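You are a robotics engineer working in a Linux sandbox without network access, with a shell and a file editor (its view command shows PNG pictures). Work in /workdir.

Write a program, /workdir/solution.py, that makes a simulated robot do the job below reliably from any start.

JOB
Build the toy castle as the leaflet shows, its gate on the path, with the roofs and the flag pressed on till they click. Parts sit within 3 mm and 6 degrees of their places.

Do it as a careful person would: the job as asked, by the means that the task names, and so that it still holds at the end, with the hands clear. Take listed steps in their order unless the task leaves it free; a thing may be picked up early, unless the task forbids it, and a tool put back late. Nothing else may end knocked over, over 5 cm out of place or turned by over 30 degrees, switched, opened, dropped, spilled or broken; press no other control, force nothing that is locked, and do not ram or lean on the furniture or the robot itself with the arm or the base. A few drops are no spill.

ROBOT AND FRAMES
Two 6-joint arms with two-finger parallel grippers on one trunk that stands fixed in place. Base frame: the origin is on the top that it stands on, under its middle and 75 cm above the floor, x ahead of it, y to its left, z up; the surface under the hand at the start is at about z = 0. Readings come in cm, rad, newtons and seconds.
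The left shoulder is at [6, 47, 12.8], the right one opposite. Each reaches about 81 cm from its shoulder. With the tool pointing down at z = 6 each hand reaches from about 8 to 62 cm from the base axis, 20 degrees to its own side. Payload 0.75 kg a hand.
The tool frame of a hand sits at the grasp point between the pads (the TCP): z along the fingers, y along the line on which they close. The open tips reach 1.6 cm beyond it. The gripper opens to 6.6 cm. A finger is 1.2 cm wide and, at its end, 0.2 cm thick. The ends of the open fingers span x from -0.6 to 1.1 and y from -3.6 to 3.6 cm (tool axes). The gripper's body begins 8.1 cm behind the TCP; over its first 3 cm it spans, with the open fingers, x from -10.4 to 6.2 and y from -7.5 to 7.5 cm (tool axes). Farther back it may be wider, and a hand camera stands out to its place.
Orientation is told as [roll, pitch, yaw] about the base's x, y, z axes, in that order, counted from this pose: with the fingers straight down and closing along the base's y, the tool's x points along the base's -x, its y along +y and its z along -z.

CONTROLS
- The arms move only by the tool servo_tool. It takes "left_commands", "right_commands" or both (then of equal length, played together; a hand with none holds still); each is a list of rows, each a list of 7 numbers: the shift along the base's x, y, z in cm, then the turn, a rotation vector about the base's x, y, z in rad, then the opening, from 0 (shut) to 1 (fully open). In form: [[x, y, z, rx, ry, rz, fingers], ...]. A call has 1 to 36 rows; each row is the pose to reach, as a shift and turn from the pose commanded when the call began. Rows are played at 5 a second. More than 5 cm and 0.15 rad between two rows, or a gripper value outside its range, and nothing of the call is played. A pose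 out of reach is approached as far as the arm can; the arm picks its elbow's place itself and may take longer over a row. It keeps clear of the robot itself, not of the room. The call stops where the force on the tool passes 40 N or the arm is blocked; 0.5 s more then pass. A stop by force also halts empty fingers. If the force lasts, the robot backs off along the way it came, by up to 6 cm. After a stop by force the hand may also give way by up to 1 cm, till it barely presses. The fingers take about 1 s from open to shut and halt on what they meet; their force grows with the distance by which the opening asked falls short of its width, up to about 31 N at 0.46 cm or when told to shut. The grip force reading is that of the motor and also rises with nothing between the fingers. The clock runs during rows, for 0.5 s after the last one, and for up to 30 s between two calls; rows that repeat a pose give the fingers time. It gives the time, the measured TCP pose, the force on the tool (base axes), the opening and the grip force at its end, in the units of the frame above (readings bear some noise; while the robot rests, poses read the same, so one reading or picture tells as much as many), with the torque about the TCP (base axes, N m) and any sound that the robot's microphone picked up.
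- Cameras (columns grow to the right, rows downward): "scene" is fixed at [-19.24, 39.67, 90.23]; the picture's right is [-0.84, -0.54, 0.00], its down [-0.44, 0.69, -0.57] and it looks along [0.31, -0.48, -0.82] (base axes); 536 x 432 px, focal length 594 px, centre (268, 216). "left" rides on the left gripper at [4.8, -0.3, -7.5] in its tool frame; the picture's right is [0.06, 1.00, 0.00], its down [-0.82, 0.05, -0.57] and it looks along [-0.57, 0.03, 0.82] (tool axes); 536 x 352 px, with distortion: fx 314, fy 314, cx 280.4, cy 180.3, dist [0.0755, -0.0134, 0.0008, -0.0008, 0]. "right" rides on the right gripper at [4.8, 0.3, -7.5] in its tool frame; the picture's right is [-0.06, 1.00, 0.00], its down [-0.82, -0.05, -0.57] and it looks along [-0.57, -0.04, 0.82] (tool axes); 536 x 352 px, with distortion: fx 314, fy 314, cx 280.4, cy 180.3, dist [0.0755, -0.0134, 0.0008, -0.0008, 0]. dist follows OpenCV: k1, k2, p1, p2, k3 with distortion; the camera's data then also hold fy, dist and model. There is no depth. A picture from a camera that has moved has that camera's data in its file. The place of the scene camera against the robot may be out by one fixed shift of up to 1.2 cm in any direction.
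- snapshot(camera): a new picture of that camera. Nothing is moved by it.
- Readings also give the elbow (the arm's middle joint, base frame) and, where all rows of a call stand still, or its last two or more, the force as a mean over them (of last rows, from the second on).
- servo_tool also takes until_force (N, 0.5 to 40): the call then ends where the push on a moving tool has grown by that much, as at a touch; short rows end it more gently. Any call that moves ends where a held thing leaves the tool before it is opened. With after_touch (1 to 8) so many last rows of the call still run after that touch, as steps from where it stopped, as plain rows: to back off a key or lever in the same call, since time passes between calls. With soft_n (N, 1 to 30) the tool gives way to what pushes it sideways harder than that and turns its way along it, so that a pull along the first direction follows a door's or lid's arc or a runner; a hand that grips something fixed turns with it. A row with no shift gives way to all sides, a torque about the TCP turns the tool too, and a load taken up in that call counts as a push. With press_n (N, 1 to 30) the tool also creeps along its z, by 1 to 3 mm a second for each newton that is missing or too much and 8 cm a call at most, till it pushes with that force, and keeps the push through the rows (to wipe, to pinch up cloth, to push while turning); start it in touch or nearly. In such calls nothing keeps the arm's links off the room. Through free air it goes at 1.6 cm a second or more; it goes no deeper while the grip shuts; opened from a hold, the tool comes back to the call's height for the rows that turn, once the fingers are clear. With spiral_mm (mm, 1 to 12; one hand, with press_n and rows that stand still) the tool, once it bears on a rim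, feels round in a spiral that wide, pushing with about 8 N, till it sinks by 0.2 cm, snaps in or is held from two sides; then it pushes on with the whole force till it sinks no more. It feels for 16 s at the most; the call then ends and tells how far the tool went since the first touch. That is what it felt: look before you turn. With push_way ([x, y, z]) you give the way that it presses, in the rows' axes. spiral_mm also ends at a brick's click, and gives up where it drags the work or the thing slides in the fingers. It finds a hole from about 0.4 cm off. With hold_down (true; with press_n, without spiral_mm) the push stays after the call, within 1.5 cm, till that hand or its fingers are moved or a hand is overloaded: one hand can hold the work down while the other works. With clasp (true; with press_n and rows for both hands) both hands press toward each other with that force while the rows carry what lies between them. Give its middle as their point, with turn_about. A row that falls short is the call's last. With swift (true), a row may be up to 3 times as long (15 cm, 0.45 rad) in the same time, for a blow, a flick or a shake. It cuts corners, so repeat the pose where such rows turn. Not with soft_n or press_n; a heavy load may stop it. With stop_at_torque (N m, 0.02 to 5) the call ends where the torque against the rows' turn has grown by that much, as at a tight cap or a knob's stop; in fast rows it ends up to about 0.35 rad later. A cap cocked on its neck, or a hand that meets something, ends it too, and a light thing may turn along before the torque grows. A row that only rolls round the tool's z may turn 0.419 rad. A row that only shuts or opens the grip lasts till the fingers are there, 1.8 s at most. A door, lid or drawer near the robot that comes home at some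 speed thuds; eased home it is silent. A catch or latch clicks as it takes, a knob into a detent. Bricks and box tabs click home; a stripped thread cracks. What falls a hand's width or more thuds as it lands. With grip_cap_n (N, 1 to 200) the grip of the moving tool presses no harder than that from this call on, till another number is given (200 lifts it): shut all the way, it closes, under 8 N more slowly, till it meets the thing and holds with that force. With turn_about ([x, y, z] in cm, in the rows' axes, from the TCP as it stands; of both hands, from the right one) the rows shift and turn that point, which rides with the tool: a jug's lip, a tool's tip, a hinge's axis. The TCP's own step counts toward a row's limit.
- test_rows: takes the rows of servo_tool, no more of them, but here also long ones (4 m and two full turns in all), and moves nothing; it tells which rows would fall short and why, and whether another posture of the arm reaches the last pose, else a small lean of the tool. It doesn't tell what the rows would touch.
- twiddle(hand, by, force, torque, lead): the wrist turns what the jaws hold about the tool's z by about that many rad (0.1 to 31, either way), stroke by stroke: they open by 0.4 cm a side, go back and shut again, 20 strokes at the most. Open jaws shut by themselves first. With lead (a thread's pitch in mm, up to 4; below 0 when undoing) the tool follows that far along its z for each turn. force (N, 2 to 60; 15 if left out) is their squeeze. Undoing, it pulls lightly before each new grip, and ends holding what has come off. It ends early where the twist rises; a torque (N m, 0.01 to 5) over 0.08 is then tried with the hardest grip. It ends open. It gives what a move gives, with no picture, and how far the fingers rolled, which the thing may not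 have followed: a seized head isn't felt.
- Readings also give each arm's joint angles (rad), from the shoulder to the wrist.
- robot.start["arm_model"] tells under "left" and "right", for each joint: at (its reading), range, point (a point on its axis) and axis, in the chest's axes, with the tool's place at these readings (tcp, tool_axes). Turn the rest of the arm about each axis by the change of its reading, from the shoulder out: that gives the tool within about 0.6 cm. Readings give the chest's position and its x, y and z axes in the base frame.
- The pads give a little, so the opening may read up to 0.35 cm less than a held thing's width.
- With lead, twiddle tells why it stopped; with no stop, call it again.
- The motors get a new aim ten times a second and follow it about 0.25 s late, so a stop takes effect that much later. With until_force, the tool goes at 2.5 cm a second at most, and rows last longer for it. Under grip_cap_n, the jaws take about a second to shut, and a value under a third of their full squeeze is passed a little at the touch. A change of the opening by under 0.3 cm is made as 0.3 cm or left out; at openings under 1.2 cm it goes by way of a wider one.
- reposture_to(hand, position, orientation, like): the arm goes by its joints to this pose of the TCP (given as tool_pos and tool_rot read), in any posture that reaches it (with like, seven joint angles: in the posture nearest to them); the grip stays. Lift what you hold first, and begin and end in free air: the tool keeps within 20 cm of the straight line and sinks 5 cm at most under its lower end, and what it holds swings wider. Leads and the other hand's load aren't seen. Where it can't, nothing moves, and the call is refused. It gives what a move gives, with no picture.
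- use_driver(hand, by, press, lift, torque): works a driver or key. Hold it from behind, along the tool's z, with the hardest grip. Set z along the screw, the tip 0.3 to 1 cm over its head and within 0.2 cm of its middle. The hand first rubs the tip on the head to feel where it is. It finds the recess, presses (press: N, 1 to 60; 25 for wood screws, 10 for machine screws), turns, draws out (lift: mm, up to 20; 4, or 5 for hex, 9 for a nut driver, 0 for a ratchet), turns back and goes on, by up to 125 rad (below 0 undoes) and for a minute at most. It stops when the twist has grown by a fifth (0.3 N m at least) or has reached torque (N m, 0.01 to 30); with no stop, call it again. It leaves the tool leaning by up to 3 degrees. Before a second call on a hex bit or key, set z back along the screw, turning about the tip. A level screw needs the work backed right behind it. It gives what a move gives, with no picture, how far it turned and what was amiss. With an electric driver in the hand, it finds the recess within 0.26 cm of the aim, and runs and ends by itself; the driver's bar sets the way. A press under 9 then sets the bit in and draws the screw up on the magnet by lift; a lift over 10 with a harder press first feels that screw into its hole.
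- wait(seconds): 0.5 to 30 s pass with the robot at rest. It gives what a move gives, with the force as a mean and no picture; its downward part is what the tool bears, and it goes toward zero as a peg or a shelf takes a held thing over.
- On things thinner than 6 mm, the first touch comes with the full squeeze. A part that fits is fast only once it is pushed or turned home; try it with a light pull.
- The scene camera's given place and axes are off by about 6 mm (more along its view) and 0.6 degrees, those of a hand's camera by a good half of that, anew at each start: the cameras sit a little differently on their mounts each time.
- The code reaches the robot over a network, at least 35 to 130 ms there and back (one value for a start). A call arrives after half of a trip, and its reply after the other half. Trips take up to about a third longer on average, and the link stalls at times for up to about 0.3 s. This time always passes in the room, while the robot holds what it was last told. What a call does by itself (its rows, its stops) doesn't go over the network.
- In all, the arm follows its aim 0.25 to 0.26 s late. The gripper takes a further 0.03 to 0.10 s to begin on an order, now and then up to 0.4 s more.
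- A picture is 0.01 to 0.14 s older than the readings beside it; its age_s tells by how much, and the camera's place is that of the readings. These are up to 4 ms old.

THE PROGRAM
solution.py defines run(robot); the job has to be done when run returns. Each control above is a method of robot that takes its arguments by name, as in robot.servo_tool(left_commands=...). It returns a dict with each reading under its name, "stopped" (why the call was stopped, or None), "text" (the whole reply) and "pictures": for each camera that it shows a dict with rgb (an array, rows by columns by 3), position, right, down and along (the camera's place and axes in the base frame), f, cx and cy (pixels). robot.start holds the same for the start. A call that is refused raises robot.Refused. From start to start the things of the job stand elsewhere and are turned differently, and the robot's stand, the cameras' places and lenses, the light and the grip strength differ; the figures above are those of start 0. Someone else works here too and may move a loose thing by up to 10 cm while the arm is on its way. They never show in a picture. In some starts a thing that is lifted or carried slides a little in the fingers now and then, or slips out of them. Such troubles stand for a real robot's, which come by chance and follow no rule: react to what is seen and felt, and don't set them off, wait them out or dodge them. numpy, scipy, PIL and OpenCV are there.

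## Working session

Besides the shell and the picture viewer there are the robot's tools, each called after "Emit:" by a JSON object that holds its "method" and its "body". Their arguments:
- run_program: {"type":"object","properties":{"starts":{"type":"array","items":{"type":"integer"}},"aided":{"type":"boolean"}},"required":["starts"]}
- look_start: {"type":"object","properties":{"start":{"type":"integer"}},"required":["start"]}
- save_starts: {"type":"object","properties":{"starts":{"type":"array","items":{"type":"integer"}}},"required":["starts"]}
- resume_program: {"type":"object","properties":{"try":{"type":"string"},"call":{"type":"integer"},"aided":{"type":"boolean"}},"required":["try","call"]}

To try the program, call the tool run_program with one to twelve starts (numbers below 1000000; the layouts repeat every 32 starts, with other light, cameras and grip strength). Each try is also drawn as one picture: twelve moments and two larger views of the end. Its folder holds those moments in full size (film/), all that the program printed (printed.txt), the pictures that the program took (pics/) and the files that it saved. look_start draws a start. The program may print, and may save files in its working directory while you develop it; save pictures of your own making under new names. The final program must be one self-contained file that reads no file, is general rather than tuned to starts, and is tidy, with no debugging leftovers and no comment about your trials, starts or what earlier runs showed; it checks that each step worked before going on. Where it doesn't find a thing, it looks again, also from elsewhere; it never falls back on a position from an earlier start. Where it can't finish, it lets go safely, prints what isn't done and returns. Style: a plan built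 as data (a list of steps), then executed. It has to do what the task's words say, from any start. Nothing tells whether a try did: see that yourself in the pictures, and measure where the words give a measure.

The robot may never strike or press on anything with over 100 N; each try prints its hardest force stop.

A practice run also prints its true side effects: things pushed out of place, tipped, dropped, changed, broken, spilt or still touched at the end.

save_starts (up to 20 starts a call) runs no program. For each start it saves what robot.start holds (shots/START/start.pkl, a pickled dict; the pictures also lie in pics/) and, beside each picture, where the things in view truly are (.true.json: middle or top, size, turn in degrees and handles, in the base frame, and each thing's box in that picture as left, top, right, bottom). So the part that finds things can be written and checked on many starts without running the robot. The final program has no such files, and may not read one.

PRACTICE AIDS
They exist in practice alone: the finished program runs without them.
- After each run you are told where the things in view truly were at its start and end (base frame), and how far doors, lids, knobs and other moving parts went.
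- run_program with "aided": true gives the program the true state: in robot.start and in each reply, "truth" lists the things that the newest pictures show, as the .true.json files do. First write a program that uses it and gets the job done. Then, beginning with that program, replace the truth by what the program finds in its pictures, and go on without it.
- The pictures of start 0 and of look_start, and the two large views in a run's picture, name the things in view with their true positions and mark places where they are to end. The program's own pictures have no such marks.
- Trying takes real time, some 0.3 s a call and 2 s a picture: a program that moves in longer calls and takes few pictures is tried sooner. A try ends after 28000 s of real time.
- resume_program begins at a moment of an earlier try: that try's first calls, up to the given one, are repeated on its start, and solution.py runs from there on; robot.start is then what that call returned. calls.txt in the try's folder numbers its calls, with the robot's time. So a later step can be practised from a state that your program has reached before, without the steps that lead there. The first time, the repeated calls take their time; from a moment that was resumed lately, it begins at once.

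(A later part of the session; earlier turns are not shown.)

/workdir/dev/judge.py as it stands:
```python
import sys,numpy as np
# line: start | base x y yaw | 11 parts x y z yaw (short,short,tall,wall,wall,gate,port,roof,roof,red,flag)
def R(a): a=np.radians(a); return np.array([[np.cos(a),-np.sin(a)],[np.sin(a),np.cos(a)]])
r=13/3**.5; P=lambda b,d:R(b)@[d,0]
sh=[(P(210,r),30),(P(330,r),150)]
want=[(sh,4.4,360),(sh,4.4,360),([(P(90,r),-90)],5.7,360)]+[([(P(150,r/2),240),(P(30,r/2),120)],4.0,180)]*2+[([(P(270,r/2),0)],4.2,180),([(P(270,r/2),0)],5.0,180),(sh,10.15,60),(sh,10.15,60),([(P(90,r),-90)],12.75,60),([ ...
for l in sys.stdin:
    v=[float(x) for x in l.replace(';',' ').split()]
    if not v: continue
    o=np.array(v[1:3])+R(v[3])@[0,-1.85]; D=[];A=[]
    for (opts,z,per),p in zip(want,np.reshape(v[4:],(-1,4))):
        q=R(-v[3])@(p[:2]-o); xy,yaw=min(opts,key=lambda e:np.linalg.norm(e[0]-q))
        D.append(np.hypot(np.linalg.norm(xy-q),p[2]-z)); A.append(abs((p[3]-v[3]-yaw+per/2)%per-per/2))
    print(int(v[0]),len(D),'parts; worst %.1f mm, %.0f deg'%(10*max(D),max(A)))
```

View /tmp/g.png

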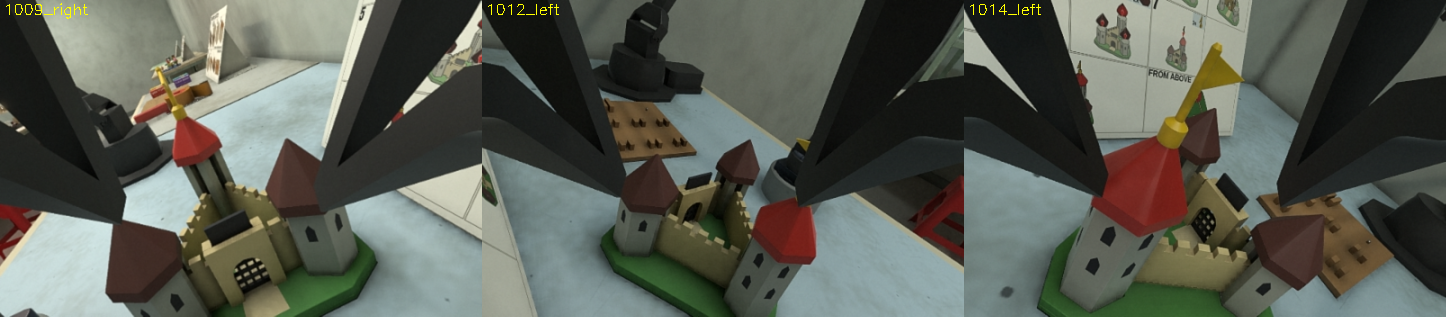

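Emit:
{"method": "run_program", "body": {"starts": [7048,7049,7050,7051,7052,7053,7054,7055,7056,7057]}}

```text
start 7048: the program ran to its end; ended at 1232 s after 899 calls; force stops 0; side effects: none; picture: runs/066_start7048/film.png
truly, at the start (base frame, cm): castle base middle [22.4, 3.7, 0.7], turned 149.0 degrees; short tower middle [27.5, 31.9, 3.9], turned 94.0 degrees; short tower middle [39.9, 33.2, 3.9], turned 55.0 degrees; tall tower middle [34.4, 24.5, 5.2], turned -69.0 degrees; castle wall middle [23.6, -17.1, 3.6], turned -91.0 degrees; castle wall middle [28.6, -17.2, 3.6], turned -91.0 degrees; gate wall middle [39.1, -35.6, 0.8], turned 75.0 degrees; portcullis middle [32.3, -27.7, 4.6], turned -91.0 degrees; tower roof middle [19.8, 25.0, 2.5], turned -19.0 degrees; tower roof middle [32.6, 43.6, 2.5], turned 176.0 degrees; tower roof middle [5.6, 28.8, 2.5], turned 174.0 degrees; toy flag middle [50.9, -41.6, 0.4], turned -102.0 degrees; slotted board middle [28.5, -21.1, 1.2], turned -91.0 degrees; leaflet middle [58.3, 2.7, 13.3], turned -80.0 degrees
truly, at the end (base frame, cm): castle base middle [22.5, 3.4, 0.7], turned 148.0 degrees; short tower middle [31.0, 4.7, 4.4], turned 178.0 degrees; short tower middle [19.9, 11.7, 4.4], turned -62.0 degrees; tall tower middle [19.5, -1.4, 5.7], turned 58.0 degrees; castle wall middle [25.2, 1.7, 4.0], turned -152.0 degrees; castle wall middle [19.7, 5.1, 4.0], turned -92.0 degrees; gate wall middle [25.5, 8.1, 4.2], turned -32.0 degrees; portcullis middle [25.5, 8.0, 5.0], turned -32.0 degrees; tower roof middle [31.0, 4.7, 10.2], turned 119.0 degrees; tower roof middle [19.9, 11.7, 10.2], turned 118.0 degrees; tower roof middle [19.5, -1.4, 12.8], turned -122.0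 degrees; toy flag middle [20.1, -0.4, 17.2], turned 58.0 degrees; slotted board middle [28.3, -21.2, 1.2], turned -91.0 degrees
Setback: the left arm was stopped: stopped in row 5 (left hand): the held thing left the tool; the commanded pose is now the measured one
Setback: the way is out of reach
The castle is built.

start 7049: the program ran to its end; ended at 1199 s after 932 calls; force stops 0; side effects: none; picture: runs/066_start7049/film.png
truly, at the start (base frame, cm): castle base middle [29.9, -3.0, 0.7], turned -116.0 degrees; short tower middle [19.4, 43.9, 3.9], turned -80.0 degrees; short tower middle [11.8, 30.6, 3.9], turned 41.0 degrees; tall tower middle [56.1, 21.3, 5.2], turned -23.0 degrees; castle wall middle [21.9, -28.2, 3.6], turned -85.0 degrees; castle wall middle [26.9, -27.8, 3.6], turned -85.0 degrees; gate wall middle [22.3, -47.2, 0.9], turned -112.0 degrees; portcullis middle [31.6, -37.8, 4.6], turned -85.0 degrees; tower roof middle [28.4, 26.7, 2.5], turned 102.0 degrees; tower roof middle [8.1, 13.1, 2.5], turned -98.0 degrees; tower roof middle [37.9, 25.6, 2.5], turned 37.0 degrees; toy flag middle [46.3, -36.1, 0.4], turned -79.0 degrees; slotted board middle [27.2, -31.6, 1.2], turned -85.0 degrees; leaflet middle [58.9, -8.5, 13.3], turned -86.0 degrees
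truly, at the end (base frame, cm): castle base middle [30.3, -3.1, 0.7], turned -115.0 degrees; short tower middle [22.5, -6.7, 4.4], turned 35.0 degrees; short tower middle [28.0, 5.1, 4.4], turned -83.0 degrees; tall tower middle [35.5, -5.5, 5.7], turned 155.0 degrees; castle wall middle [31.8, -0.2, 4.0], turned -55.0 degrees; castle wall middle [29.0, -6.1, 4.0], turned 5.0 degrees; gate wall middle [25.3, -0.8, 4.2], turned -115.0 degrees; portcullis middle [25.3, -0.8, 5.0], turned -116.0 degrees; tower roof middle [22.5, -6.7, 10.2], turned -24.0 degrees; tower roof middle [28.0, 5.1, 10.2], turned -83.0 degrees; tower roof middle [35.5, -5.5, 12.8], turned -85.0 degrees; toy flag middle [34.4, -5.0, 17.2], turned 156.0 degrees; slotted board middle [27.0, -31.7, 1.2], turned -85.0 degrees
The castle is built.

start 7050: the program ran to its end; ended at 1187 s after 881 calls; force stops 0; side effects: none; picture: runs/066_start7050/film.png
truly, at the start (base frame, cm): castle base middle [29.2, -5.7, 0.7], turned -172.0 degrees; short tower middle [52.2, 28.0, 3.9], turned 47.0 degrees; short tower middle [15.5, 19.0, 3.9], turned 24.0 degrees; tall tower middle [31.8, 27.3, 5.2], turned 66.0 degrees; castle wall middle [20.9, -31.5, 3.6], turned -78.0 degrees; castle wall middle [25.8, -30.4, 3.6], turned -78.0 degrees; gate wall middle [31.1, -49.0, 2.9], turned 110.0 degrees; portcullis middle [31.8, -39.8, 4.6], turned -78.0 degrees; tower roof middle [24.3, 44.3, 2.5], turned 34.0 degrees; toy flag middle [41.6, -26.0, 0.4], turned 74.0 degrees; leaflet middle [56.5, -3.9, 13.3], turned -94.0 degrees; slotted board middle [26.7, -34.2, 1.2], turned -78.0 degrees
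truly, at the end (base frame, cm): castle base middle [29.2, -5.9, 0.7], turned -173.0 degrees; short tower middle [35.0, 0.5, 4.4], turned -143.0 degrees; short tower middle [22.0, -1.2, 4.4], turned -23.0 degrees; tall tower middle [29.9, -11.5, 5.7], turned 97.0 degrees; castle wall middle [32.4, -5.5, 4.0], turned -113.0 degrees; castle wall middle [26.0, -6.4, 4.0], turned -53.0 degrees; gate wall middle [28.5, -0.4, 4.2], turned -173.0 degrees; portcullis middle [28.5, -0.4, 5.0], turned -173.0 degrees; tower roof middle [35.0, 0.5, 10.2], turned -143.0 degrees; tower roof middle [22.0, -1.2, 10.2], turned 97.0 degrees; tower roof middle [29.9, -11.5, 12.8], turned -143.0 degrees; toy flag middle [29.7, -10.3, 17.2], turned 98.0 degrees; slotted board middle [26.3, -34.4, 1.2], turned -78.0 degrees
Setback: the left arm cannot make way
Setback: the left arm cannot make way
Setback: the left arm cannot make way
Setback: the left arm cannot make way
The castle is built.

start 7051: the program ran to its end; ended at 1225 s after 921 calls; force stops 0; side effects: none; picture: runs/066_start7051/film.png
truly, at the start (base frame, cm): castle base middle [22.4, 6.1, 0.7], turned 175.0 degrees; short tower middle [38.5, 24.8, 3.9], turned -173.0 degrees; short tower middle [6.4, 15.5, 3.9], turned 107.0 degrees; tall tower middle [29.8, 26.4, 5.2], turned -73.0 degrees; castle wall middle [19.6, -25.5, 3.6], turned -69.0 degrees; castle wall middle [24.3, -23.7, 3.6], turned -69.0 degrees; gate wall middle [48.2, -26.7, 2.9], turned 169.0 degrees; portcullis middle [31.6, -32.1, 4.6], turned -69.0 degrees; tower roof middle [36.7, 36.5, 2.5], turned -148.0 degrees; tower roof middle [24.7, 47.5, 2.5], turned 67.0 degrees; tower roof middle [15.3, 36.1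, 2.5], turned 78.0 degrees; leaflet middle [55.2, 3.3, 13.3], turned -90.0 degrees; slotted board middle [25.7, -27.4, 1.2], turned -69.0 degrees
truly, at the end (base frame, cm): castle base middle [22.7, 5.5, 0.7], turned 176.0 degrees; short tower middle [16.6, 11.5, 4.4], turned -34.0 degrees; short tower middle [29.7, 10.6, 4.4], turned -154.0 degrees; tall tower middle [22.4, -0.1, 5.7], turned 86.0 degrees; castle wall middle [26.0, 5.3, 4.0], turned -124.0 degrees; castle wall middle [19.5, 5.7, 4.0], turned -64.0 degrees; gate wall middle [23.2, 11.1, 4.2], turned 176.0 degrees; portcullis middle [23.2, 11.1, 5.0], turned -4.0 degrees; tower roof middle [16.6, 11.5, 10.2], turned 147.0 degrees; tower roof middle [29.7, 10.6, 10.2], turned -154.0 degrees; tower roof middle [22.4, -0.1, 12.8], turned 146.0 degrees; toy flag middle [22.4, 1.0, 17.2], turned 86.0 degrees; slotted board middle [25.3, -27.5, 1.2], turned -69.0 degrees
The castle is built.

start 7052: the program ran to its end; ended at 1148 s after 895 calls; force stops 0; side effects: none; picture: runs/066_start7052/film.png
truly, at the start (base frame, cm): castle base middle [31.2, -6.0, 0.7], turned -103.0 degrees; short tower middle [9.5, 3.1, 3.9], turned 150.0 degrees; short tower middle [29.1, 33.1, 3.9], turned 177.0 degrees; tall tower middle [18.9, 30.7, 5.2], turned 78.0 degrees; castle wall middle [27.8, -29.7, 3.6], turned -94.0 degrees; castle wall middle [32.8, -30.0, 3.6], turned -94.0 degrees; gate wall middle [48.7, -43.1, 2.9], turned -92.0 degrees; portcullis middle [36.0, -40.7, 4.6], turned -94.0 degrees; tower roof middle [22.7, 12.6, 2.5], turned 176.0 degrees; tower roof middle [38.6, 15.7, 2.5], turned -146.0 degrees; tower roof middle [12.0, 20.3, 2.5], turned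 -92.0 degrees; toy flag middle [11.7, -34.8, 0.4], turned -51.0 degrees; slotted board middle [32.6, -33.9, 1.2], turned -94.0 degrees; leaflet middle [56.7, -13.0, 13.3], turned -95.0 degrees
truly, at the end (base frame, cm): castle base middle [31.3, -6.2, 0.7], turned -105.0 degrees; short tower middle [24.2, -11.0, 4.4], turned 46.0 degrees; short tower middle [27.6, 1.6, 4.4], turned -76.0 degrees; tall tower middle [36.8, -7.7, 5.7], turned 165.0 degrees; castle wall middle [32.2, -3.1, 4.0], turned 135.0 degrees; castle wall middle [30.5, -9.3, 4.0], turned 14.0 degrees; gate wall middle [25.8, -4.7, 4.2], turned 75.0 degrees; portcullis middle [25.8, -4.7, 5.0], turned -106.0 degrees; tower roof middle [24.2, -11.0, 10.2], turned -134.0 degrees; tower roof middle [27.6, 1.6, 10.2], turned 104.0 degrees; tower roof middle [36.8, -7.7, 12.8], turned 45.0 degrees; toy flag middle [35.6, -7.4, 17.2], turned 165.0 degrees; slotted board middle [32.4, -34.0, 1.2], turned -94.0 degrees
The castle is built.

start 7053: the program ran to its end; ended at 1054 s after 843 calls; force stops 0; side effects: none; picture: runs/066_start7053/film.png
truly, at the start (base frame, cm): castle base middle [27.5, 7.6, 0.7], turned 9.0 degrees; short tower middle [31.1, 29.0, 3.9], turned -39.0 degrees; short tower middle [21.1, 29.4, 3.9], turned 67.0 degrees; tall tower middle [47.2, 23.0, 5.2], turned -43.0 degrees; castle wall middle [26.3, -14.1, 3.6], turned -91.0 degrees; castle wall middle [31.2, -14.2, 3.6], turned -91.0 degrees; gate wall middle [42.3, -24.5, 0.9], turned 71.0 degrees; portcullis middle [34.9, -24.7, 4.6], turned -91.0 degrees; tower roof middle [44.8, 48.2, 2.5], turned 175.0 degrees; tower roof middle [42.4, 34.5, 2.5], turned -10.0 degrees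; tower roof middle [35.8, 45.7, 2.5], turned -169.0 degrees; toy flag middle [4.2, -13.2, 0.4], turned -140.0 degrees; slotted board middle [31.2, -18.1, 1.2], turned -91.0 degrees; leaflet middle [55.2, -5.2, 13.3], turned -89.0 degrees
truly, at the end (base frame, cm): castle base middle [27.6, 7.5, 0.7], turned 9.0 degrees; short tower middle [22.1, 0.9, 4.4], turned 39.0 degrees; short tower middle [34.9, 2.9, 4.4], turned 159.0 degrees; tall tower middle [26.8, 13.0, 5.7], turned -81.0 degrees; castle wall middle [24.4, 7.0, 4.0], turned -111.0 degrees; castle wall middle [30.9, 8.0, 4.0], turned -52.0 degrees; gate wall middle [28.5, 1.9, 4.2], turned -172.0 degrees; portcullis middle [28.5, 2.0, 5.0], turned -172.0 degrees; tower roof middle [34.9, 2.9, 10.2], turned -21.0 degrees; tower roof middle [22.1, 0.9, 10.2], turned -141.0 degrees; tower roof middle [26.8, 13.0, 12.8], turned 99.0 degrees; toy flag middle [27.0, 11.9, 17.2], turned -81.0 degrees; slotted board middle [30.9, -18.2, 1.2], turned -92.0 degrees
The castle is built.

start 7054: the program ran to its end; ended at 1041 s after 817 calls; force stops 0; side effects: none; picture: runs/066_start7054/film.png
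truly, at the start (base frame, cm): castle base middle [25.2, 0.0, 0.7], turned -107.0 degrees; short tower middle [28.1, 27.1, 3.9], turned -87.0 degrees; short tower middle [39.8, 43.4, 3.9], turned 46.0 degrees; tall tower middle [53.3, 34.2, 5.2], turned 141.0 degrees; castle wall middle [23.6, -30.3, 3.6], turned -58.0 degrees; castle wall middle [27.8, -27.7, 3.6], turned -58.0 degrees; gate wall middle [7.6, -14.1, 2.9], turned -63.0 degrees; portcullis middle [36.6, -34.4, 4.6], turned -58.0 degrees; tower roof middle [54.2, 22.8, 2.5], turned 47.0 degrees; tower roof middle [37.5, 29.9, 2.5], turned 13.0 degrees; tower roof middle [23.3, 35.3, 2.5], turned -113.0 degrees; toy flag middle [35.1, -20.4, 0.8], turned 93.0 degrees; leaflet middle [56.0, -14.3, 13.3], turned -83.0 degrees; slotted board middle [29.9, -31.0, 1.2], turned -58.0 degrees
truly, at the end (base frame, cm): castle base middle [25.3, -0.3, 0.7], turned -106.0 degrees; short tower middle [21.7, 7.5, 4.4], turned -76.0 degrees; short tower middle [18.1, -5.0, 4.4], turned 44.0 degrees; tall tower middle [30.7, -1.9, 5.7], turned 162.0 degrees; castle wall middle [26.2, 2.8, 4.0], turned -46.0 degrees; castle wall middle [24.4, -3.4, 4.0], turned 14.0 degrees; gate wall middle [19.9, 1.2, 4.2], turned -106.0 degrees; portcullis middle [19.9, 1.2, 5.0], turned -106.0 degrees; tower roof middle [18.1, -5.0, 10.2], turned -16.0 degrees; tower roof middle [21.7, 7.5, 10.2], turned -76.0 degrees; tower roof middle [30.7, -1.9, 12.8], turned -78.0 degrees; toy flag middle [29.5, -1.5, 17.2], turned 164.0 degrees; slotted board middle [29.5, -31.2, 1.2], turned -58.0 degrees
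Setback: the dark roof is not where it was
The castle is built.

start 7055: the program ran to its end; ended at 1231 s after 916 calls; force stops 0; side effects: none; picture: runs/066_start7055/film.png
truly, at the start (base frame, cm): castle base middle [25.2, -0.9, 0.7], turned -19.0 degrees; short tower middle [36.7, 17.4, 3.9], turned 54.0 degrees; short tower middle [21.9, 17.8, 3.9], turned 32.0 degrees; tall tower middle [46.0, 30.5, 5.2], turned -54.0 degrees; castle wall middle [22.9, -21.4, 3.6], turned -111.0 degrees; castle wall middle [27.6, -23.2, 3.6], turned -111.0 degrees; gate wall middle [46.3, -33.4, 2.9], turned 138.0 degrees; tower roof middle [28.6, 53.1, 2.5], turned -170.0 degrees; tower roof middle [6.2, 19.5, 2.5], turned 63.0 degrees; tower roof middle [54.4, 29.9, 2.5], turned 70.0 degrees; toy flag middle [20.6, -34.8, 1.3], turned -157.0 degrees; leaflet middle [52.5, -4.6, 13.3], turned -94.0 degrees; slotted board middle [26.2, -26.8, 1.2], turned -111.0 degrees
truly, at the end (base frame, cm): castle base middle [25.2, -1.1, 0.7], turned -20.0 degrees; short tower middle [29.5, -8.6, 4.4], turned 131.0 degrees; short tower middle [17.2, -4.2, 4.4], turned 10.0 degrees; tall tower middle [27.1, 4.2, 5.7], turned -110.0 degrees; castle wall middle [22.2, 0.0, 4.0], turned -140.0 degrees; castle wall middle [28.3, -2.3, 4.0], turned 100.0 degrees; gate wall middle [23.3, -6.4, 4.2], turned 160.0 degrees; portcullis middle [23.2, -6.4, 5.0], turned 161.0 degrees; tower roof middle [29.5, -8.6, 10.2], turned -168.0 degrees; tower roof middle [17.2, -4.2, 10.2], turned 70.0 degrees; tower roof middle [27.1, 4.2, 12.8], turned -49.0 degrees; toy flag middle [26.7, 3.1, 17.2], turned -109.0 degrees; slotted board middle [26.1, -26.8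, 1.2], turned -112.0 degrees
The castle is built.

start 7056: the program ran to its end; ended at 1050 s after 803 calls; force stops 0; side effects: none; picture: runs/066_start7056/film.png
truly, at the start (base frame, cm): castle base middle [27.2, 2.3, 0.7], turned -95.0 degrees; short tower middle [36.1, 21.3, 3.9], turned -39.0 degrees; short tower middle [35.7, 45.5, 3.9], turned 45.0 degrees; tall tower middle [34.5, 31.9, 5.2], turned 151.0 degrees; castle wall middle [24.4, -17.9, 3.6], turned -89.0 degrees; castle wall middle [29.4, -17.9, 3.6], turned -89.0 degrees; gate wall middle [5.2, -10.0, 2.9], turned 85.0 degrees; portcullis middle [33.3, -28.2, 4.6], turned -89.0 degrees; tower roof middle [4.8, 24.8, 2.5], turned -137.0 degrees; tower roof middle [20.4, 28.3, 2.5], turned -105.0 degrees; toy flag middle [48.2, -28.6, 0.4], turned 60.0 degrees; slotted board middle [29.4, -21.8, 1.2], turned -89.0 degrees; leaflet middle [56.0, 9.3, 13.3], turned -89.0 degrees
truly, at the end (base frame, cm): castle base middle [27.4, 2.4, 0.7], turned -96.0 degrees; short tower middle [22.4, 9.5, 4.4], turned -66.0 degrees; short tower middle [21.1, -3.5, 4.4], turned 55.0 degrees; tall tower middle [33.0, 1.9, 5.7], turned 174.0 degrees; castle wall middle [27.1, -0.8, 4.0], turned 24.0 degrees; castle wall middle [27.7, 5.7, 4.0], turned -35.0 degrees; gate wall middle [21.8, 3.0, 4.2], turned 84.0 degrees; portcullis middle [21.8, 3.1, 5.0], turned -96.0 degrees; tower roof middle [21.1, -3.5, 10.2], turned -125.0 degrees; tower roof middle [22.4, 9.5, 10.2], turned 174.0 degrees; tower roof middle [33.0, 1.9, 12.8], turned -126.0 degrees; toy flag middle [31.8, 2.0, 17.2], turned 173.0 degrees; slotted board middle [29.2, -21.8, 1.2], turned -90.0 degrees
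The castle is built.

start 7057: the program ran to its end; ended at 1172 s after 907 calls; force stops 0; side effects: none; picture: runs/066_start7057/film.png
truly, at the start (base frame, cm): castle base middle [25.7, -5.8, 0.7], turned -119.0 degrees; short tower middle [38.1, 35.1, 3.9], turned -62.0 degrees; short tower middle [28.9, 30.4, 3.9], turned 141.0 degrees; tall tower middle [35.2, 21.0, 5.2], turned 159.0 degrees; castle wall middle [25.3, -29.5, 3.6], turned -90.0 degrees; castle wall middle [30.3, -29.5, 3.6], turned -90.0 degrees; gate wall middle [15.4, -25.4, 2.9], turned -51.0 degrees; portcullis middle [34.2, -39.9, 4.6], turned -90.0 degrees; tower roof middle [7.6, 13.3, 2.5], turned -154.0 degrees; tower roof middle [21.2, 12.7, 2.5], turned -22.0 degrees; tower roof middle [35.5, 13.0, 2.5], turned 175.0 degrees; toy flag middle [48.7, -46.8, 0.4], turned -58.0 degrees; leaflet middle [55.8, -12.6, 13.3], turned -93.0 degrees; slotted board middle [30.3, -33.4, 1.2], turned -90.0 degrees
truly, at the end (base frame, cm): castle base middle [26.2, -5.5, 0.7], turned -120.0 degrees; short tower middle [18.1, -8.4, 4.4], turned 30.0 degrees; short tower middle [24.6, 2.9, 4.4], turned -89.0 degrees; tall tower middle [31.1, -8.3, 5.7], turned 150.0 degrees; castle wall middle [27.9, -2.7, 4.0], turned 120.0 degrees; castle wall middle [24.7, -8.4, 4.0], turned 0.0 degrees; gate wall middle [21.4, -2.8, 4.2], turned 60.0 degrees; portcullis middle [21.4, -2.7, 5.0], turned -119.0 degrees; tower roof middle [18.1, -8.4, 10.2], turned -150.0 degrees; tower roof middle [24.6, 2.9, 10.2], turned -29.0 degrees; tower roof middle [31.1, -8.3, 12.8], turned 90.0 degrees; toy flag middle [30.1, -7.7, 17.2], turned 151.0 degrees; slotted board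 middle [30.1, -33.5, 1.2], turned -90.0 degrees
The castle is built.
```

```bash
cd /workdir
python3 dev/judge.py <<'EOF'
7048 22.5 3.4 148 31.0 4.7 4.4 178 19.9 11.7 4.4 -62 19.5 -1.4 5.7 58 25.2 1.7 4.0 -152 19.7 5.1 4.0 -92 25.5 8.1 4.2 -32 25.5 8.0 5.0 -32 31.0 4.7 10.2 119 19.9 11.7 10.2 118 19.5 -1.4 12.8 -122 20.1 -0.4 17.2 58
7049 30.3 -3.1 -115 22.5 -6.7 4.4 35 28.0 5.1 4.4 -83 35.5 -5.5 5.7 155 31.8 -0.2 4.0 -55 29.0 -6.1 4.0 5 25.3 -0.8 4.2 -115 25.3 -0.8 5.0 -116 22.5 -6.7 10.2 -24 28.0 5.1 10.2 -83 35.5 -5.5 12.8 -85 34.4 -5.0 17.2 156
7050 29.2 -5.9 -173 35.0 0.5 4.4 -143 22.0 -1.2 4.4 -23 29.9 -11.5 5.7 97 32.4 -5.5 4.0 -113 26.0 -6.4 4.0 -53 28.5 -0.4 4.2 -173 28.5 -0.4 5.0 -173 35.0 0.5 10.2 -143 22.0 -1.2 10.2 97 29.9 -11.5 12.8 -143 29.7 -10.3 17.2 98
7051 22.7 5.5 176 16.6 11.5 4.4 -34 29.7 10.6 4.4 -154 22.4 -0.1 5.7 86 26.0 5.3 4.0 -124 19.5 5.7 4.0 -64 23.2 11.1 4.2 176 23.2 11.1 5.0 -4 16.6 11.5 10.2 147 29.7 10.6 10.2 -154 22.4 -0.1 12.8 146 22.4 1.0 17.2 86
7052 31.3 -6.2 -105 24.2 -11.0 4.4 46 27.6 1.6 4.4 -76 36.8 -7.7 5.7 165 32.2 -3.1 4.0 135 30.5 -9.3 4.0 14 25.8 -4.7 4.2 75 25.8 -4.7 5.0 -106 24.2 -11.0 10.2 -134 27.6 1.6 10.2 104 36.8 -7.7 12.8 45 35.6 -7.4 17.2 165
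7053 27.6 7.5 9 22.1 0.9 4.4 39 34.9 2.9 4.4 159 26.8 13.0 5.7 -81 24.4 7.0 4.0 -111 30.9 8.0 4.0 -52 28.5 1.9 4.2 -172 28.5 2.0 5.0 -172 34.9 2.9 10.2 -21 22.1 0.9 10.2 -141 26.8 13.0 12.8 99 27.0 11.9 17.2 -81
7054 25.3 -0.3 -106 21.7 7.5 4.4 -76 18.1 -5.0 4.4 44 30.7 -1.9 5.7 162 26.2 2.8 4.0 -46 24.4 -3.4 4.0 14 19.9 1.2 4.2 -106 19.9 1.2 5.0 -106 18.1 -5.0 10.2 -16 21.7 7.5 10.2 -76 30.7 -1.9 12.8 -78 29.5 -1.5 17.2 164
7055 25.2 -1.1 -20 29.5 -8.6 4.4 131 17.2 -4.2 4.4 10 27.1 4.2 5.7 -110 22.2 0.0 4.0 -140 28.3 -2.3 4.0 100 23.3 -6.4 4.2 160 23.2 -6.4 5.0 161 29.5 -8.6 10.2 -168 17.2 -4.2 10.2 70 27.1 4.2 12.8 -49 26.7 3.1 17.2 -109
7056 27.4 2.4 -96 22.4 9.5 4.4 -66 21.1 -3.5 4.4 55 33.0 1.9 5.7 174 27.1 -0.8 4.0 24 27.7 5.7 4.0 -35 21.8 3.0 4.2 84 21.8 3.1 5.0 -96 21.1 -3.5 10.2 -125 22.4 9.5 10.2 174 33.0 1.9 12.8 -126 31.8 2.0 17.2 173
7057 26.2 -5.5 -120 18.1 -8.4 4.4 30 24.6 2.9 4.4 -89 31.1 -8.3 5.7 150 27.9 -2.7 4.0 120 24.7 -8.4 4.0 0 21.4 -2.8 4.2 60 21.4 -2.7 5.0 -119 18.1 -8.4 10.2 -150 24.6 2.9 10.2 -29 31.1 -8.3 12.8 90 30.1 -7.7 17.2 151
EOF
grep -n "cannot make way" -B22 -A6 src/60_room.py
```

```text
7048 11 parts; worst 1.5 mm, 1 deg
7049 11 parts; worst 1.1 mm, 2 deg
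7050 11 parts; worst 1.1 mm, 1 deg
7051 11 parts; worst 1.4 mm, 1 deg
7052 11 parts; worst 1.0 mm, 1 deg
7053 11 parts; worst 1.3 mm, 1 deg
7054 11 parts; worst 1.2 mm, 2 deg
7055 11 parts; worst 1.2 mm, 2 deg
7056 11 parts; worst 1.3 mm, 1 deg
7057 11 parts; worst 1.3 mm, 1 deg
148-
149-    def travel(self, arm, goal):
150-        """Takes the arm to these joint angles; the other arm makes way if it has to."""
151-        other = self.other(arm)
152-        if arm.chain.room(goal) < -0.04:
153-            raise Trouble(f"a pose is out of the {arm.side} arm's reach")
154-        path = self.route(arm, goal) if self.clear(arm, goal[None], other.solids())[0] >= MARGIN else None
155-        if path is None:
156-            if not other.held:
157-                self.park(other)
158-            path = self.route(arm, goal)
159-        if path is None:
160-            raise Trouble(f"no free way for the {arm.side} arm")
161-        arm.expect(arm.follow(path))
162-        arm.learn_aim(goal)
163-
164-    def park(self, arm):
165-        """Folds the arm up at its own side."""
166-        goal = np.array([0.15 * arm.chain.inward, -0.55, 1.75, 0, 1.6, 0])
167-        if np.abs(arm.q - goal).max() > 0.1:
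168-            path = self.route(arm, goal)
169-            if path is None or not arm.follow(path):
170:                raise Trouble(f"the {arm.side} arm cannot make way")
171-
172-    def rise(self, arm, low):
173-        """Takes the hand up till it is clear of these low obstacles."""
174-        if self.clear(arm, arm.q[None], low)[0] < MARGIN:
175-            poses = [shifted(backed(arm.hand.pose, back), up * Z) for up in range(3, 19, 3) for back in (0, 4)]
176-            q, good = self.usable(arm, np.array(poses), self.obstacles(arm) + low)
```

Emit:
{"method": "run_program", "body": {"starts": [7058,7059,7060,7061,7062,7063,7064,7065,7066,7067]}}

```text
start 7058: the program ran to its end; ended at 1018 s after 756 calls; force stops 0; side effects: none; picture: runs/067_start7058/film.png
truly, at the start (base frame, cm): castle base middle [29.1, -2.5, 0.7], turned -50.0 degrees; short tower middle [29.4, 18.4, 3.9], turned -158.0 degrees; short tower middle [35.3, 31.0, 3.9], turned -148.0 degrees; tall tower middle [52.2, 39.4, 5.2], turned -12.0 degrees; castle wall middle [25.8, -32.9, 3.6], turned -86.0 degrees; castle wall middle [30.8, -32.6, 3.6], turned -86.0 degrees; gate wall middle [7.6, -27.9, 2.9], turned -29.0 degrees; portcullis middle [35.3, -42.7, 4.6], turned -86.0 degrees; tower roof middle [6.4, 14.4, 2.5], turned 22.0 degrees; tower roof middle [46.6, 17.3, 2.5], turned 154.0 degrees; tower roof middle [13.3, 24.9, 2.5], turned -19.0 degrees; toy flag middle [24.0, -20.2, 0.4], turned 46.0 degrees; leaflet middle [57.5, -18.0, 13.3], turned -83.0 degrees; slotted board middle [31.0, -36.5, 1.2], turned -86.0 degrees
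truly, at the end (base frame, cm): castle base middle [29.2, -2.4, 0.7], turned -50.0 degrees; short tower middle [20.6, -1.1, 4.4], turned -20.0 degrees; short tower middle [29.1, -11.0, 4.4], turned 100.0 degrees; tall tower middle [33.4, 1.3, 5.7], turned -140.0 degrees; castle wall middle [27.0, 0.1, 4.0], turned -169.0 degrees; castle wall middle [31.2, -4.8, 4.0], turned 71.0 degrees; gate wall middle [24.8, -6.1, 4.2], turned -49.0 degrees; portcullis middle [24.8, -6.0, 5.0], turned 131.0 degrees; tower roof middle [20.6, -1.1, 10.2], turned 39.0 degrees; tower roof middle [29.1, -11.0, 10.2], turned 41.0 degrees; tower roof middle [33.4, 1.3, 12.8], turned 40.0 degrees; toy flag middle [32.5, 0.5, 17.2], turned -139.0 degrees; slotted board middle [30.4, -36.6, 1.2], turned -87.0 degrees; leaflet middle [57.5, -18.0, 13.3], turned -83.0 degrees
The castle is built.

start 7059: the program ran to its end; ended at 1630 s after 1129 calls; force stops 0; side effects: none; picture: runs/067_start7059/film.png
truly, at the start (base frame, cm): castle base middle [31.5, -4.8, 0.7], turned -71.0 degrees; short tower middle [10.4, 14.2, 3.9], turned 172.0 degrees; short tower middle [9.9, 29.2, 3.9], turned -90.0 degrees; tall tower middle [32.0, 28.8, 5.2], turned 130.0 degrees; castle wall middle [16.0, -30.3, 3.6], turned -67.0 degrees; castle wall middle [20.6, -28.4, 3.6], turned -67.0 degrees; gate wall middle [36.0, -35.6, 0.9], turned -94.0 degrees; portcullis middle [28.2, -36.5, 4.6], turned -67.0 degrees; tower roof middle [26.9, 15.1, 2.5], turned -117.0 degrees; tower roof middle [41.5, 31.8, 2.5], turned 100.0 degrees; tower roof middle [39.9, 17.6, 2.5], turned -51.0 degrees; toy flag middle [26.1, -39.7, 1.3], turned 88.0 degrees; leaflet middle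 [59.8, -9.5, 13.3], turned -86.0 degrees; slotted board middle [22.1, -32.0, 1.2], turned -67.0 degrees
truly, at the end (base frame, cm): castle base middle [31.6, -4.6, 0.7], turned -70.0 degrees; short tower middle [24.1, -0.3, 4.4], turned -40.0 degrees; short tower middle [28.5, -12.6, 4.4], turned 80.0 degrees; tall tower middle [36.9, -2.6, 5.7], turned -161.0 degrees; castle wall middle [30.5, -1.5, 4.0], turned 170.0 degrees; castle wall middle [32.7, -7.6, 4.0], turned -130.0 degrees; gate wall middle [26.3, -6.4, 4.2], turned 110.0 degrees; portcullis middle [26.3, -6.4, 5.0], turned 110.0 degrees; tower roof middle [24.1, -0.3, 10.2], turned 81.0 degrees; tower roof middle [28.5, -12.6, 10.2], turned -40.0 degrees; tower roof middle [36.9, -2.6, 12.8], turned -102.0 degrees; toy flag middle [35.8, -3.0, 17.2], turned -160.0 degrees; slotted board middle [21.9, -32.1, 1.2], turned -67.0 degrees
Setback: there was no loose part for the right tower
Setback: there was no loose part for the right tower
Setback: the short tower has to be gripped anew, squarely
The castle is built.

start 7060: the program ran to its end; ended at 1320 s after 1006 calls; force stops 0; side effects: none; picture: runs/067_start7060/film.png
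truly, at the start (base frame, cm): castle base middle [25.4, 8.1, 0.7], turned -73.0 degrees; short tower middle [43.0, 43.7, 3.9], turned 147.0 degrees; short tower middle [27.2, 40.6, 3.9], turned -130.0 degrees; tall tower middle [19.4, 42.5, 5.2], turned -100.0 degrees; castle wall middle [26.7, -25.9, 3.6], turned -72.0 degrees; castle wall middle [31.5, -24.3, 3.6], turned -72.0 degrees; gate wall middle [14.6, -14.7, 2.9], turned -94.0 degrees; portcullis middle [38.4, -33.1, 4.6], turned -72.0 degrees; tower roof middle [28.4, 30.0, 2.5], turned -66.0 degrees; tower roof middle [42.7, 28.9, 2.5], turned 29.0 degrees; tower roof middle [4.3, 14.7, 2.5], turned -31.0 degrees; toy flag middle [32.9, -10.1, 0.4], turned -75.0 degrees; slotted board middle [32.7, -28.1, 1.2], turned -72.0 degrees
truly, at the end (base frame, cm): castle base middle [25.3, 7.7, 0.7], turned -73.0 degrees; short tower middle [21.9, -0.2, 4.4], turned 77.0 degrees; short tower middle [18.1, 12.3, 4.4], turned -43.0 degrees; tall tower middle [30.7, 9.4, 5.7], turned -164.0 degrees; castle wall middle [26.3, 4.6, 4.0], turned 47.0 degrees; castle wall middle [24.4, 10.9, 4.0], turned 167.0 degrees; gate wall middle [20.0, 6.1, 4.2], turned -73.0 degrees; portcullis middle [20.0, 6.2, 5.0], turned -73.0 degrees; tower roof middle [18.1, 12.3, 10.2], turned -162.0 degrees; tower roof middle [21.9, -0.2, 10.2], turned -163.0 degrees; tower roof middle [30.7, 9.4, 12.8], turned 136.0 degrees; toy flag middle [29.6, 9.1, 17.2], turned -162.0 degrees; slotted board middle [32.4, -28.2, 1.2], turned -73.0 degrees
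Setback: the left wall has to be gripped anew
The castle is built.

start 7061: the program ran to its end; ended at 1046 s after 816 calls; force stops 0; side effects: none; picture: runs/067_start7061/film.png
truly, at the start (base frame, cm): castle base middle [23.5, -2.1, 0.7], turned 130.0 degrees; short tower middle [16.2, 22.8, 3.9], turned -5.0 degrees; short tower middle [45.1, 35.0, 3.9], turned -60.0 degrees; tall tower middle [28.4, 18.1, 5.2], turned -14.0 degrees; castle wall middle [22.8, -25.6, 3.6], turned -102.0 degrees; castle wall middle [27.7, -26.6, 3.6], turned -102.0 degrees; gate wall middle [53.0, -26.8, 2.9], turned 154.0 degrees; portcullis middle [29.3, -37.6, 4.6], turned -102.0 degrees; tower roof middle [37.2, 21.2, 2.5], turned -164.0 degrees; tower roof middle [6.6, 27.8, 2.5], turned 89.0 degrees; tower roof middle [31.5, 31.2, 2.5], turned 73.0 degrees; toy flag middle [41.3, -16.3, 0.4], turned 117.0 degrees; slotted board middle [26.9, -30.4, 1.2], turned -102.0 degrees; leaflet middle [59.3, 3.8, 13.3], turned -97.0 degrees
truly, at the end (base frame, cm): castle base middle [23.5, -2.3, 0.7], turned 130.0 degrees; short tower middle [32.0, -3.6, 4.4], turned 160.0 degrees; short tower middle [23.7, 6.3, 4.4], turned -80.0 degrees; tall tower middle [19.2, -5.9, 5.7], turned 40.0 degrees; castle wall middle [25.6, -4.8, 4.0], turned 10.0 degrees; castle wall middle [21.4, 0.2, 4.0], turned -110.0 degrees; gate wall middle [27.8, 1.3, 4.2], turned -50.0 degrees; portcullis middle [27.8, 1.3, 5.0], turned -50.0 degrees; tower roof middle [32.0, -3.6, 10.2], turned 39.0 degrees; tower roof middle [23.7, 6.3, 10.2], turned 160.0 degrees; tower roof middle [19.2, -5.9, 12.8], turned -140.0 degrees; toy flag middle [20.1, -5.1, 17.2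], turned 40.0 degrees; slotted board middle [26.7, -30.5, 1.2], turned -103.0 degrees
The castle is built.

start 7062: the program ran to its end; ended at 1235 s after 959 calls; force stops 0; side effects: none; picture: runs/067_start7062/film.png
truly, at the start (base frame, cm): castle base middle [20.8, -1.8, 0.7], turned -100.0 degrees; short tower middle [39.6, 25.7, 3.9], turned 54.0 degrees; short tower middle [50.0, 28.4, 3.9], turned 134.0 degrees; tall tower middle [31.0, 24.2, 5.2], turned -14.0 degrees; castle wall middle [21.8, -29.1, 3.6], turned -84.0 degrees; castle wall middle [26.7, -28.6, 3.6], turned -84.0 degrees; gate wall middle [8.1, -33.2, 2.9], turned 137.0 degrees; portcullis middle [31.6, -38.6, 4.6], turned -84.0 degrees; tower roof middle [26.6, 31.6, 2.5], turned -1.0 degrees; tower roof middle [7.9, 14.7, 2.5], turned 103.0 degrees; tower roof middle [16.9, 20.8, 2.5], turned -45.0 degrees; toy flag middle [24.7, -17.2, 0.4], turned -47.0 degrees; leaflet middle [51.1, -8.6, 13.3], turned -92.0 degrees; slotted board middle [27.1, -32.5, 1.2], turned -84.0 degrees
truly, at the end (base frame, cm): castle base middle [21.2, -1.9, 0.7], turned -99.0 degrees; short tower middle [16.7, 5.4, 4.4], turned -69.0 degrees; short tower middle [14.6, -7.5, 4.4], turned 50.0 degrees; tall tower middle [26.8, -2.8, 5.7], turned 171.0 degrees; castle wall middle [21.8, 1.2, 4.0], turned 141.0 degrees; castle wall middle [20.7, -5.2, 4.0], turned 21.0 degrees; gate wall middle [15.7, -1.0, 4.2], turned 81.0 degrees; portcullis middle [15.8, -1.0, 5.0], turned -99.0 degrees; tower roof middle [14.6, -7.5, 10.2], turned 50.0 degrees; tower roof middle [16.7, 5.4, 10.2], turned 111.0 degrees; tower roof middle [26.8, -2.8, 12.8], turned -69.0 degrees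; toy flag middle [25.6, -2.6, 17.2], turned 170.0 degrees; slotted board middle [26.8, -32.6, 1.2], turned -85.0 degrees
Setback: the right arm cannot make way
The castle is built.

start 7063: the program ran to its end; ended at 1223 s after 887 calls; force stops 0; side effects: none; picture: runs/067_start7063/film.png
truly, at the start (base frame, cm): castle base middle [26.3, -0.6, 0.7], turned -25.0 degrees; short tower middle [33.1, 28.3, 3.9], turned -135.0 degrees; short tower middle [44.7, 17.1, 3.9], turned 95.0 degrees; tall tower middle [47.8, 25.6, 5.2], turned 126.0 degrees; castle wall middle [26.0, -31.9, 3.6], turned -94.0 degrees; gate wall middle [45.8, -41.5, 2.9], turned -85.0 degrees; portcullis middle [34.1, -42.9, 4.6], turned -94.0 degrees; tower roof middle [28.9, 19.0, 2.5], turned -51.0 degrees; tower roof middle [25.6, 45.8, 2.5], turned -147.0 degrees; tower roof middle [19.2, 28.7, 2.5], turned -60.0 degrees; toy flag middle [10.4, -17.7, 0.4], turned -174.0 degrees; leaflet middle [60.3, -5.2, 13.3], turned -95.0 degrees; slotted board middle [30.7, -36.1, 1.2], turned -94.0 degrees
truly, at the end (base frame, cm): castle base middle [26.3, -0.7, 0.7], turned -25.0 degrees; short tower middle [29.8, -8.6, 4.4], turned 125.0 degrees; short tower middle [18.1, -3.0, 4.4], turned 4.0 degrees; tall tower middle [28.7, 4.4, 5.7], turned -116.0 degrees; castle wall middle [23.4, 0.7, 4.0], turned -145.0 degrees; castle wall middle [29.2, -2.1, 4.0], turned 95.0 degrees; gate wall middle [23.9, -5.8, 4.2], turned 155.0 degrees; portcullis middle [23.9, -5.8, 5.0], turned 155.0 degrees; tower roof middle [18.1, -3.0, 10.2], turned 124.0 degrees; tower roof middle [29.8, -8.6, 10.2], turned -55.0 degrees; tower roof middle [28.7, 4.4, 12.8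], turned -176.0 degrees; toy flag middle [28.2, 3.3, 17.2], turned -116.0 degrees; slotted board middle [30.1, -36.1, 1.2], turned -94.0 degrees
Setback: the red roof is not where it was
The castle is built.

start 7064: the program ran to its end; ended at 1072 s after 825 calls; force stops 0; side effects: none; picture: runs/067_start7064/film.png
truly, at the start (base frame, cm): castle base middle [20.4, 3.5, 0.7], turned -154.0 degrees; short tower middle [42.2, 34.8, 3.9], turned 118.0 degrees; short tower middle [30.9, 37.8, 3.9], turned -64.0 degrees; tall tower middle [22.7, 38.0, 5.2], turned -63.0 degrees; castle wall middle [20.3, -24.4, 3.6], turned -92.0 degrees; castle wall middle [25.3, -24.6, 3.6], turned -92.0 degrees; gate wall middle [9.0, -17.6, 2.9], turned 56.0 degrees; tower roof middle [-2.4, 14.4, 2.5], turned 45.0 degrees; tower roof middle [16.6, 26.6, 2.5], turned -33.0 degrees; tower roof middle [27.2, 22.0, 2.5], turned -3.0 degrees; toy flag middle [41.3, -18.9, 0.4], turned 178.0 degrees; slotted board middle [25.2, -28.5, 1.2], turned -92.0 degrees; leaflet middle [53.4, 7.9, 13.3], turned -96.0 degrees
truly, at the end (base frame, cm): castle base middle [20.7, 3.1, 0.7], turned -153.0 degrees; short tower middle [23.9, 11.1, 4.4], turned -122.0 degrees; short tower middle [12.3, 5.2, 4.4], turned -3.0 degrees; tall tower middle [23.2, -1.9, 5.7], turned 116.0 degrees; castle wall middle [23.6, 4.6, 4.0], turned -93.0 degrees; castle wall middle [17.8, 1.7, 4.0], turned 147.0 degrees; gate wall middle [18.2, 8.1, 4.2], turned -153.0 degrees; portcullis middle [18.2, 8.0, 5.0], turned 26.0 degrees; tower roof middle [12.3, 5.2, 10.2], turned -3.0 degrees; tower roof middle [23.9, 11.1, 10.2], turned 178.0 degrees; tower roof middle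 [23.2, -1.9, 12.8], turned 175.0 degrees; toy flag middle [22.7, -0.9, 17.2], turned 117.0 degrees; slotted board middle [25.0, -28.5, 1.2], turned -92.0 degrees
Setback: the dark roof has to be gripped anew, squarely
The castle is built.

start 7065: the program ran to its end; ended at 1118 s after 896 calls; force stops 0; side effects: none; picture: runs/067_start7065/film.png
truly, at the start (base frame, cm): castle base middle [21.8, -5.0, 0.7], turned 116.0 degrees; short tower middle [40.7, 35.7, 3.9], turned 75.0 degrees; short tower middle [28.3, 38.2, 3.9], turned -139.0 degrees; tall tower middle [38.1, 12.1, 5.2], turned 171.0 degrees; castle wall middle [25.6, -31.5, 3.6], turned -85.0 degrees; castle wall middle [30.6, -31.0, 3.6], turned -85.0 degrees; gate wall middle [40.8, -13.8, 2.9], turned -9.0 degrees; portcullis middle [35.3, -41.1, 4.6], turned -85.0 degrees; tower roof middle [26.1, 17.3, 2.5], turned -36.0 degrees; tower roof middle [42.1, 24.2, 2.5], turned -49.0 degrees; tower roof middle [14.2, 22.7, 2.5], turned -25.0 degrees; toy flag middle [14.4, -23.9, 0.4], turned -116.0 degrees; leaflet middle [57.6, -4.8, 13.3], turned -91.0 degrees; slotted board middle [30.9, -34.9, 1.2], turned -85.0 degrees
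truly, at the end (base frame, cm): castle base middle [21.7, -5.4, 0.7], turned 116.0 degrees; short tower middle [29.6, -8.7, 4.4], turned 147.0 degrees; short tower middle [23.9, 3.0, 4.4], turned -95.0 degrees; tall tower middle [16.7, -7.9, 5.7], turned 26.0 degrees; castle wall middle [23.2, -8.3, 4.0], turned -4.0 degrees; castle wall middle [20.3, -2.5, 4.0], turned -124.0 degrees; gate wall middle [26.8, -2.9, 4.2], turned -64.0 degrees; portcullis middle [26.7, -2.9, 5.0], turned 116.0 degrees; tower roof middle [29.6, -8.7, 10.2], turned -32.0 degrees; tower roof middle [23.9, 3.0, 10.2], turned -156.0 degrees; tower roof middle [16.7, -7.9, 12.8], turned 26.0 degrees; toy flag middle [17.7, -7.3, 17.2], turned 26.0 degrees; slotted board middle [30.4, -35.1, 1.2], turned -85.0 degrees
The castle is built.

start 7066: the program ran to its end; ended at 1587 s after 1138 calls; force stops 0; side effects: none; picture: runs/067_start7066/film.png
truly, at the start (base frame, cm): castle base middle [26.6, -0.5, 0.7], turned 0.0 degrees; short tower middle [15.3, 32.1, 3.9], turned 86.0 degrees; short tower middle [49.4, 24.4, 3.9], turned 102.0 degrees; tall tower middle [11.4, 10.2, 5.2], turned 20.0 degrees; castle wall middle [19.7, -33.1, 3.6], turned -87.0 degrees; castle wall middle [24.7, -32.8, 3.6], turned -87.0 degrees; gate wall middle [7.2, -11.2, 2.9], turned -164.0 degrees; portcullis middle [29.1, -43.0, 4.6], turned -87.0 degrees; tower roof middle [37.5, 25.2, 2.5], turned 85.0 degrees; tower roof middle [22.8, 16.8, 2.5], turned 155.0 degrees; tower roof middle [22.9, 26.9, 2.5], turned 84.0 degrees; toy flag middle [27.9, -38.4, 1.3], turned -150.0 degrees; leaflet middle [49.8, -16.7, 13.3], turned -86.0 degrees; slotted board middle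 [24.9, -36.7, 1.2], turned -87.0 degrees
truly, at the end (base frame, cm): castle base middle [27.0, -0.5, 0.7], turned -1.0 degrees; short tower middle [20.3, -6.0, 4.4], turned 29.0 degrees; short tower middle [33.4, -6.3, 4.4], turned 149.0 degrees; tall tower middle [27.1, 5.1, 5.7], turned -90.0 degrees; castle wall middle [23.8, -0.4, 4.0], turned -122.0 degrees; castle wall middle [30.3, -0.6, 4.0], turned -61.0 degrees; gate wall middle [26.8, -6.1, 4.2], turned 179.0 degrees; portcullis middle [26.7, -6.1, 5.0], turned 179.0 degrees; tower roof middle [33.4, -6.3, 10.2], turned -32.0 degrees; tower roof middle [20.3, -6.0, 10.2], turned 149.0 degrees; tower roof middle [27.1, 5.1, 12.8], turned -29.0 degrees; toy flag middle [27.1, 3.9, 17.2], turned -91.0 degrees; slotted board middle [24.8, -36.8, 1.2], turned -88.0 degrees; leaflet middle [49.8, -16.7, 13.3], turned -86.0 degrees
Setback: the left arm was stopped: stopped in row 6 (left hand): the held thing left the tool; the commanded pose is now the measured one
Setback: there was no loose part for the tall tower
Setback: the tall tower is not where it was
Setback: the tall tower is not where it was
The castle is built.

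start 7067: the program ran to its end; ended at 1203 s after 905 calls; force stops 0; side effects: none; picture: runs/067_start7067/film.png
truly, at the start (base frame, cm): castle base middle [25.5, -4.8, 0.7], turned 164.0 degrees; short tower middle [41.1, 13.5, 3.9], turned -172.0 degrees; short tower middle [42.0, 31.2, 3.9], turned 112.0 degrees; tall tower middle [18.4, 40.4, 5.2], turned -37.0 degrees; castle wall middle [22.2, -30.7, 3.6], turned -91.0 degrees; castle wall middle [27.2, -30.8, 3.6], turned -91.0 degrees; gate wall middle [41.7, -36.0, 2.9], turned 155.0 degrees; tower roof middle [23.8, 15.0, 2.5], turned -140.0 degrees; tower roof middle [30.3, 31.2, 2.5], turned -153.0 degrees; tower roof middle [11.4, 20.1, 2.5], turned -139.0 degrees; toy flag middle [22.0, -20.5, 0.4], turned 93.0 degrees; slotted board middle [27.2, -34.7, 1.2], turned -91.0 degrees; leaflet middle [57.8, 3.8, 13.3], turned -93.0 degrees
truly, at the end (base frame, cm): castle base middle [25.9, -4.9, 0.7], turned 164.0 degrees; short tower middle [33.7, -1.3, 4.4], turned -166.0 degrees; short tower middle [21.2, 2.3, 4.4], turned -46.0 degrees; tall tower middle [24.3, -10.3, 5.7], turned 73.0 degrees; castle wall middle [29.0, -5.8, 4.0], turned 44.0 degrees; castle wall middle [22.8, -4.0, 4.0], turned -76.0 degrees; gate wall middle [27.4, 0.5, 4.2], turned 164.0 degrees; portcullis middle [27.5, 0.5, 5.0], turned 165.0 degrees; tower roof middle [33.7, -1.3, 10.2], turned 14.0 degrees; tower roof middle [21.2, 2.3, 10.2], turned 134.0 degrees; tower roof middle [24.3, -10.3, 12.8], turned -47.0 degrees; toy flag middle [24.6, -9.2, 17.2], turned 75.0 degrees; slotted board middle [26.9, -34.8, 1.2], turned -92.0 degrees
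Setback: the short tower is not where it was
The castle is built.
```

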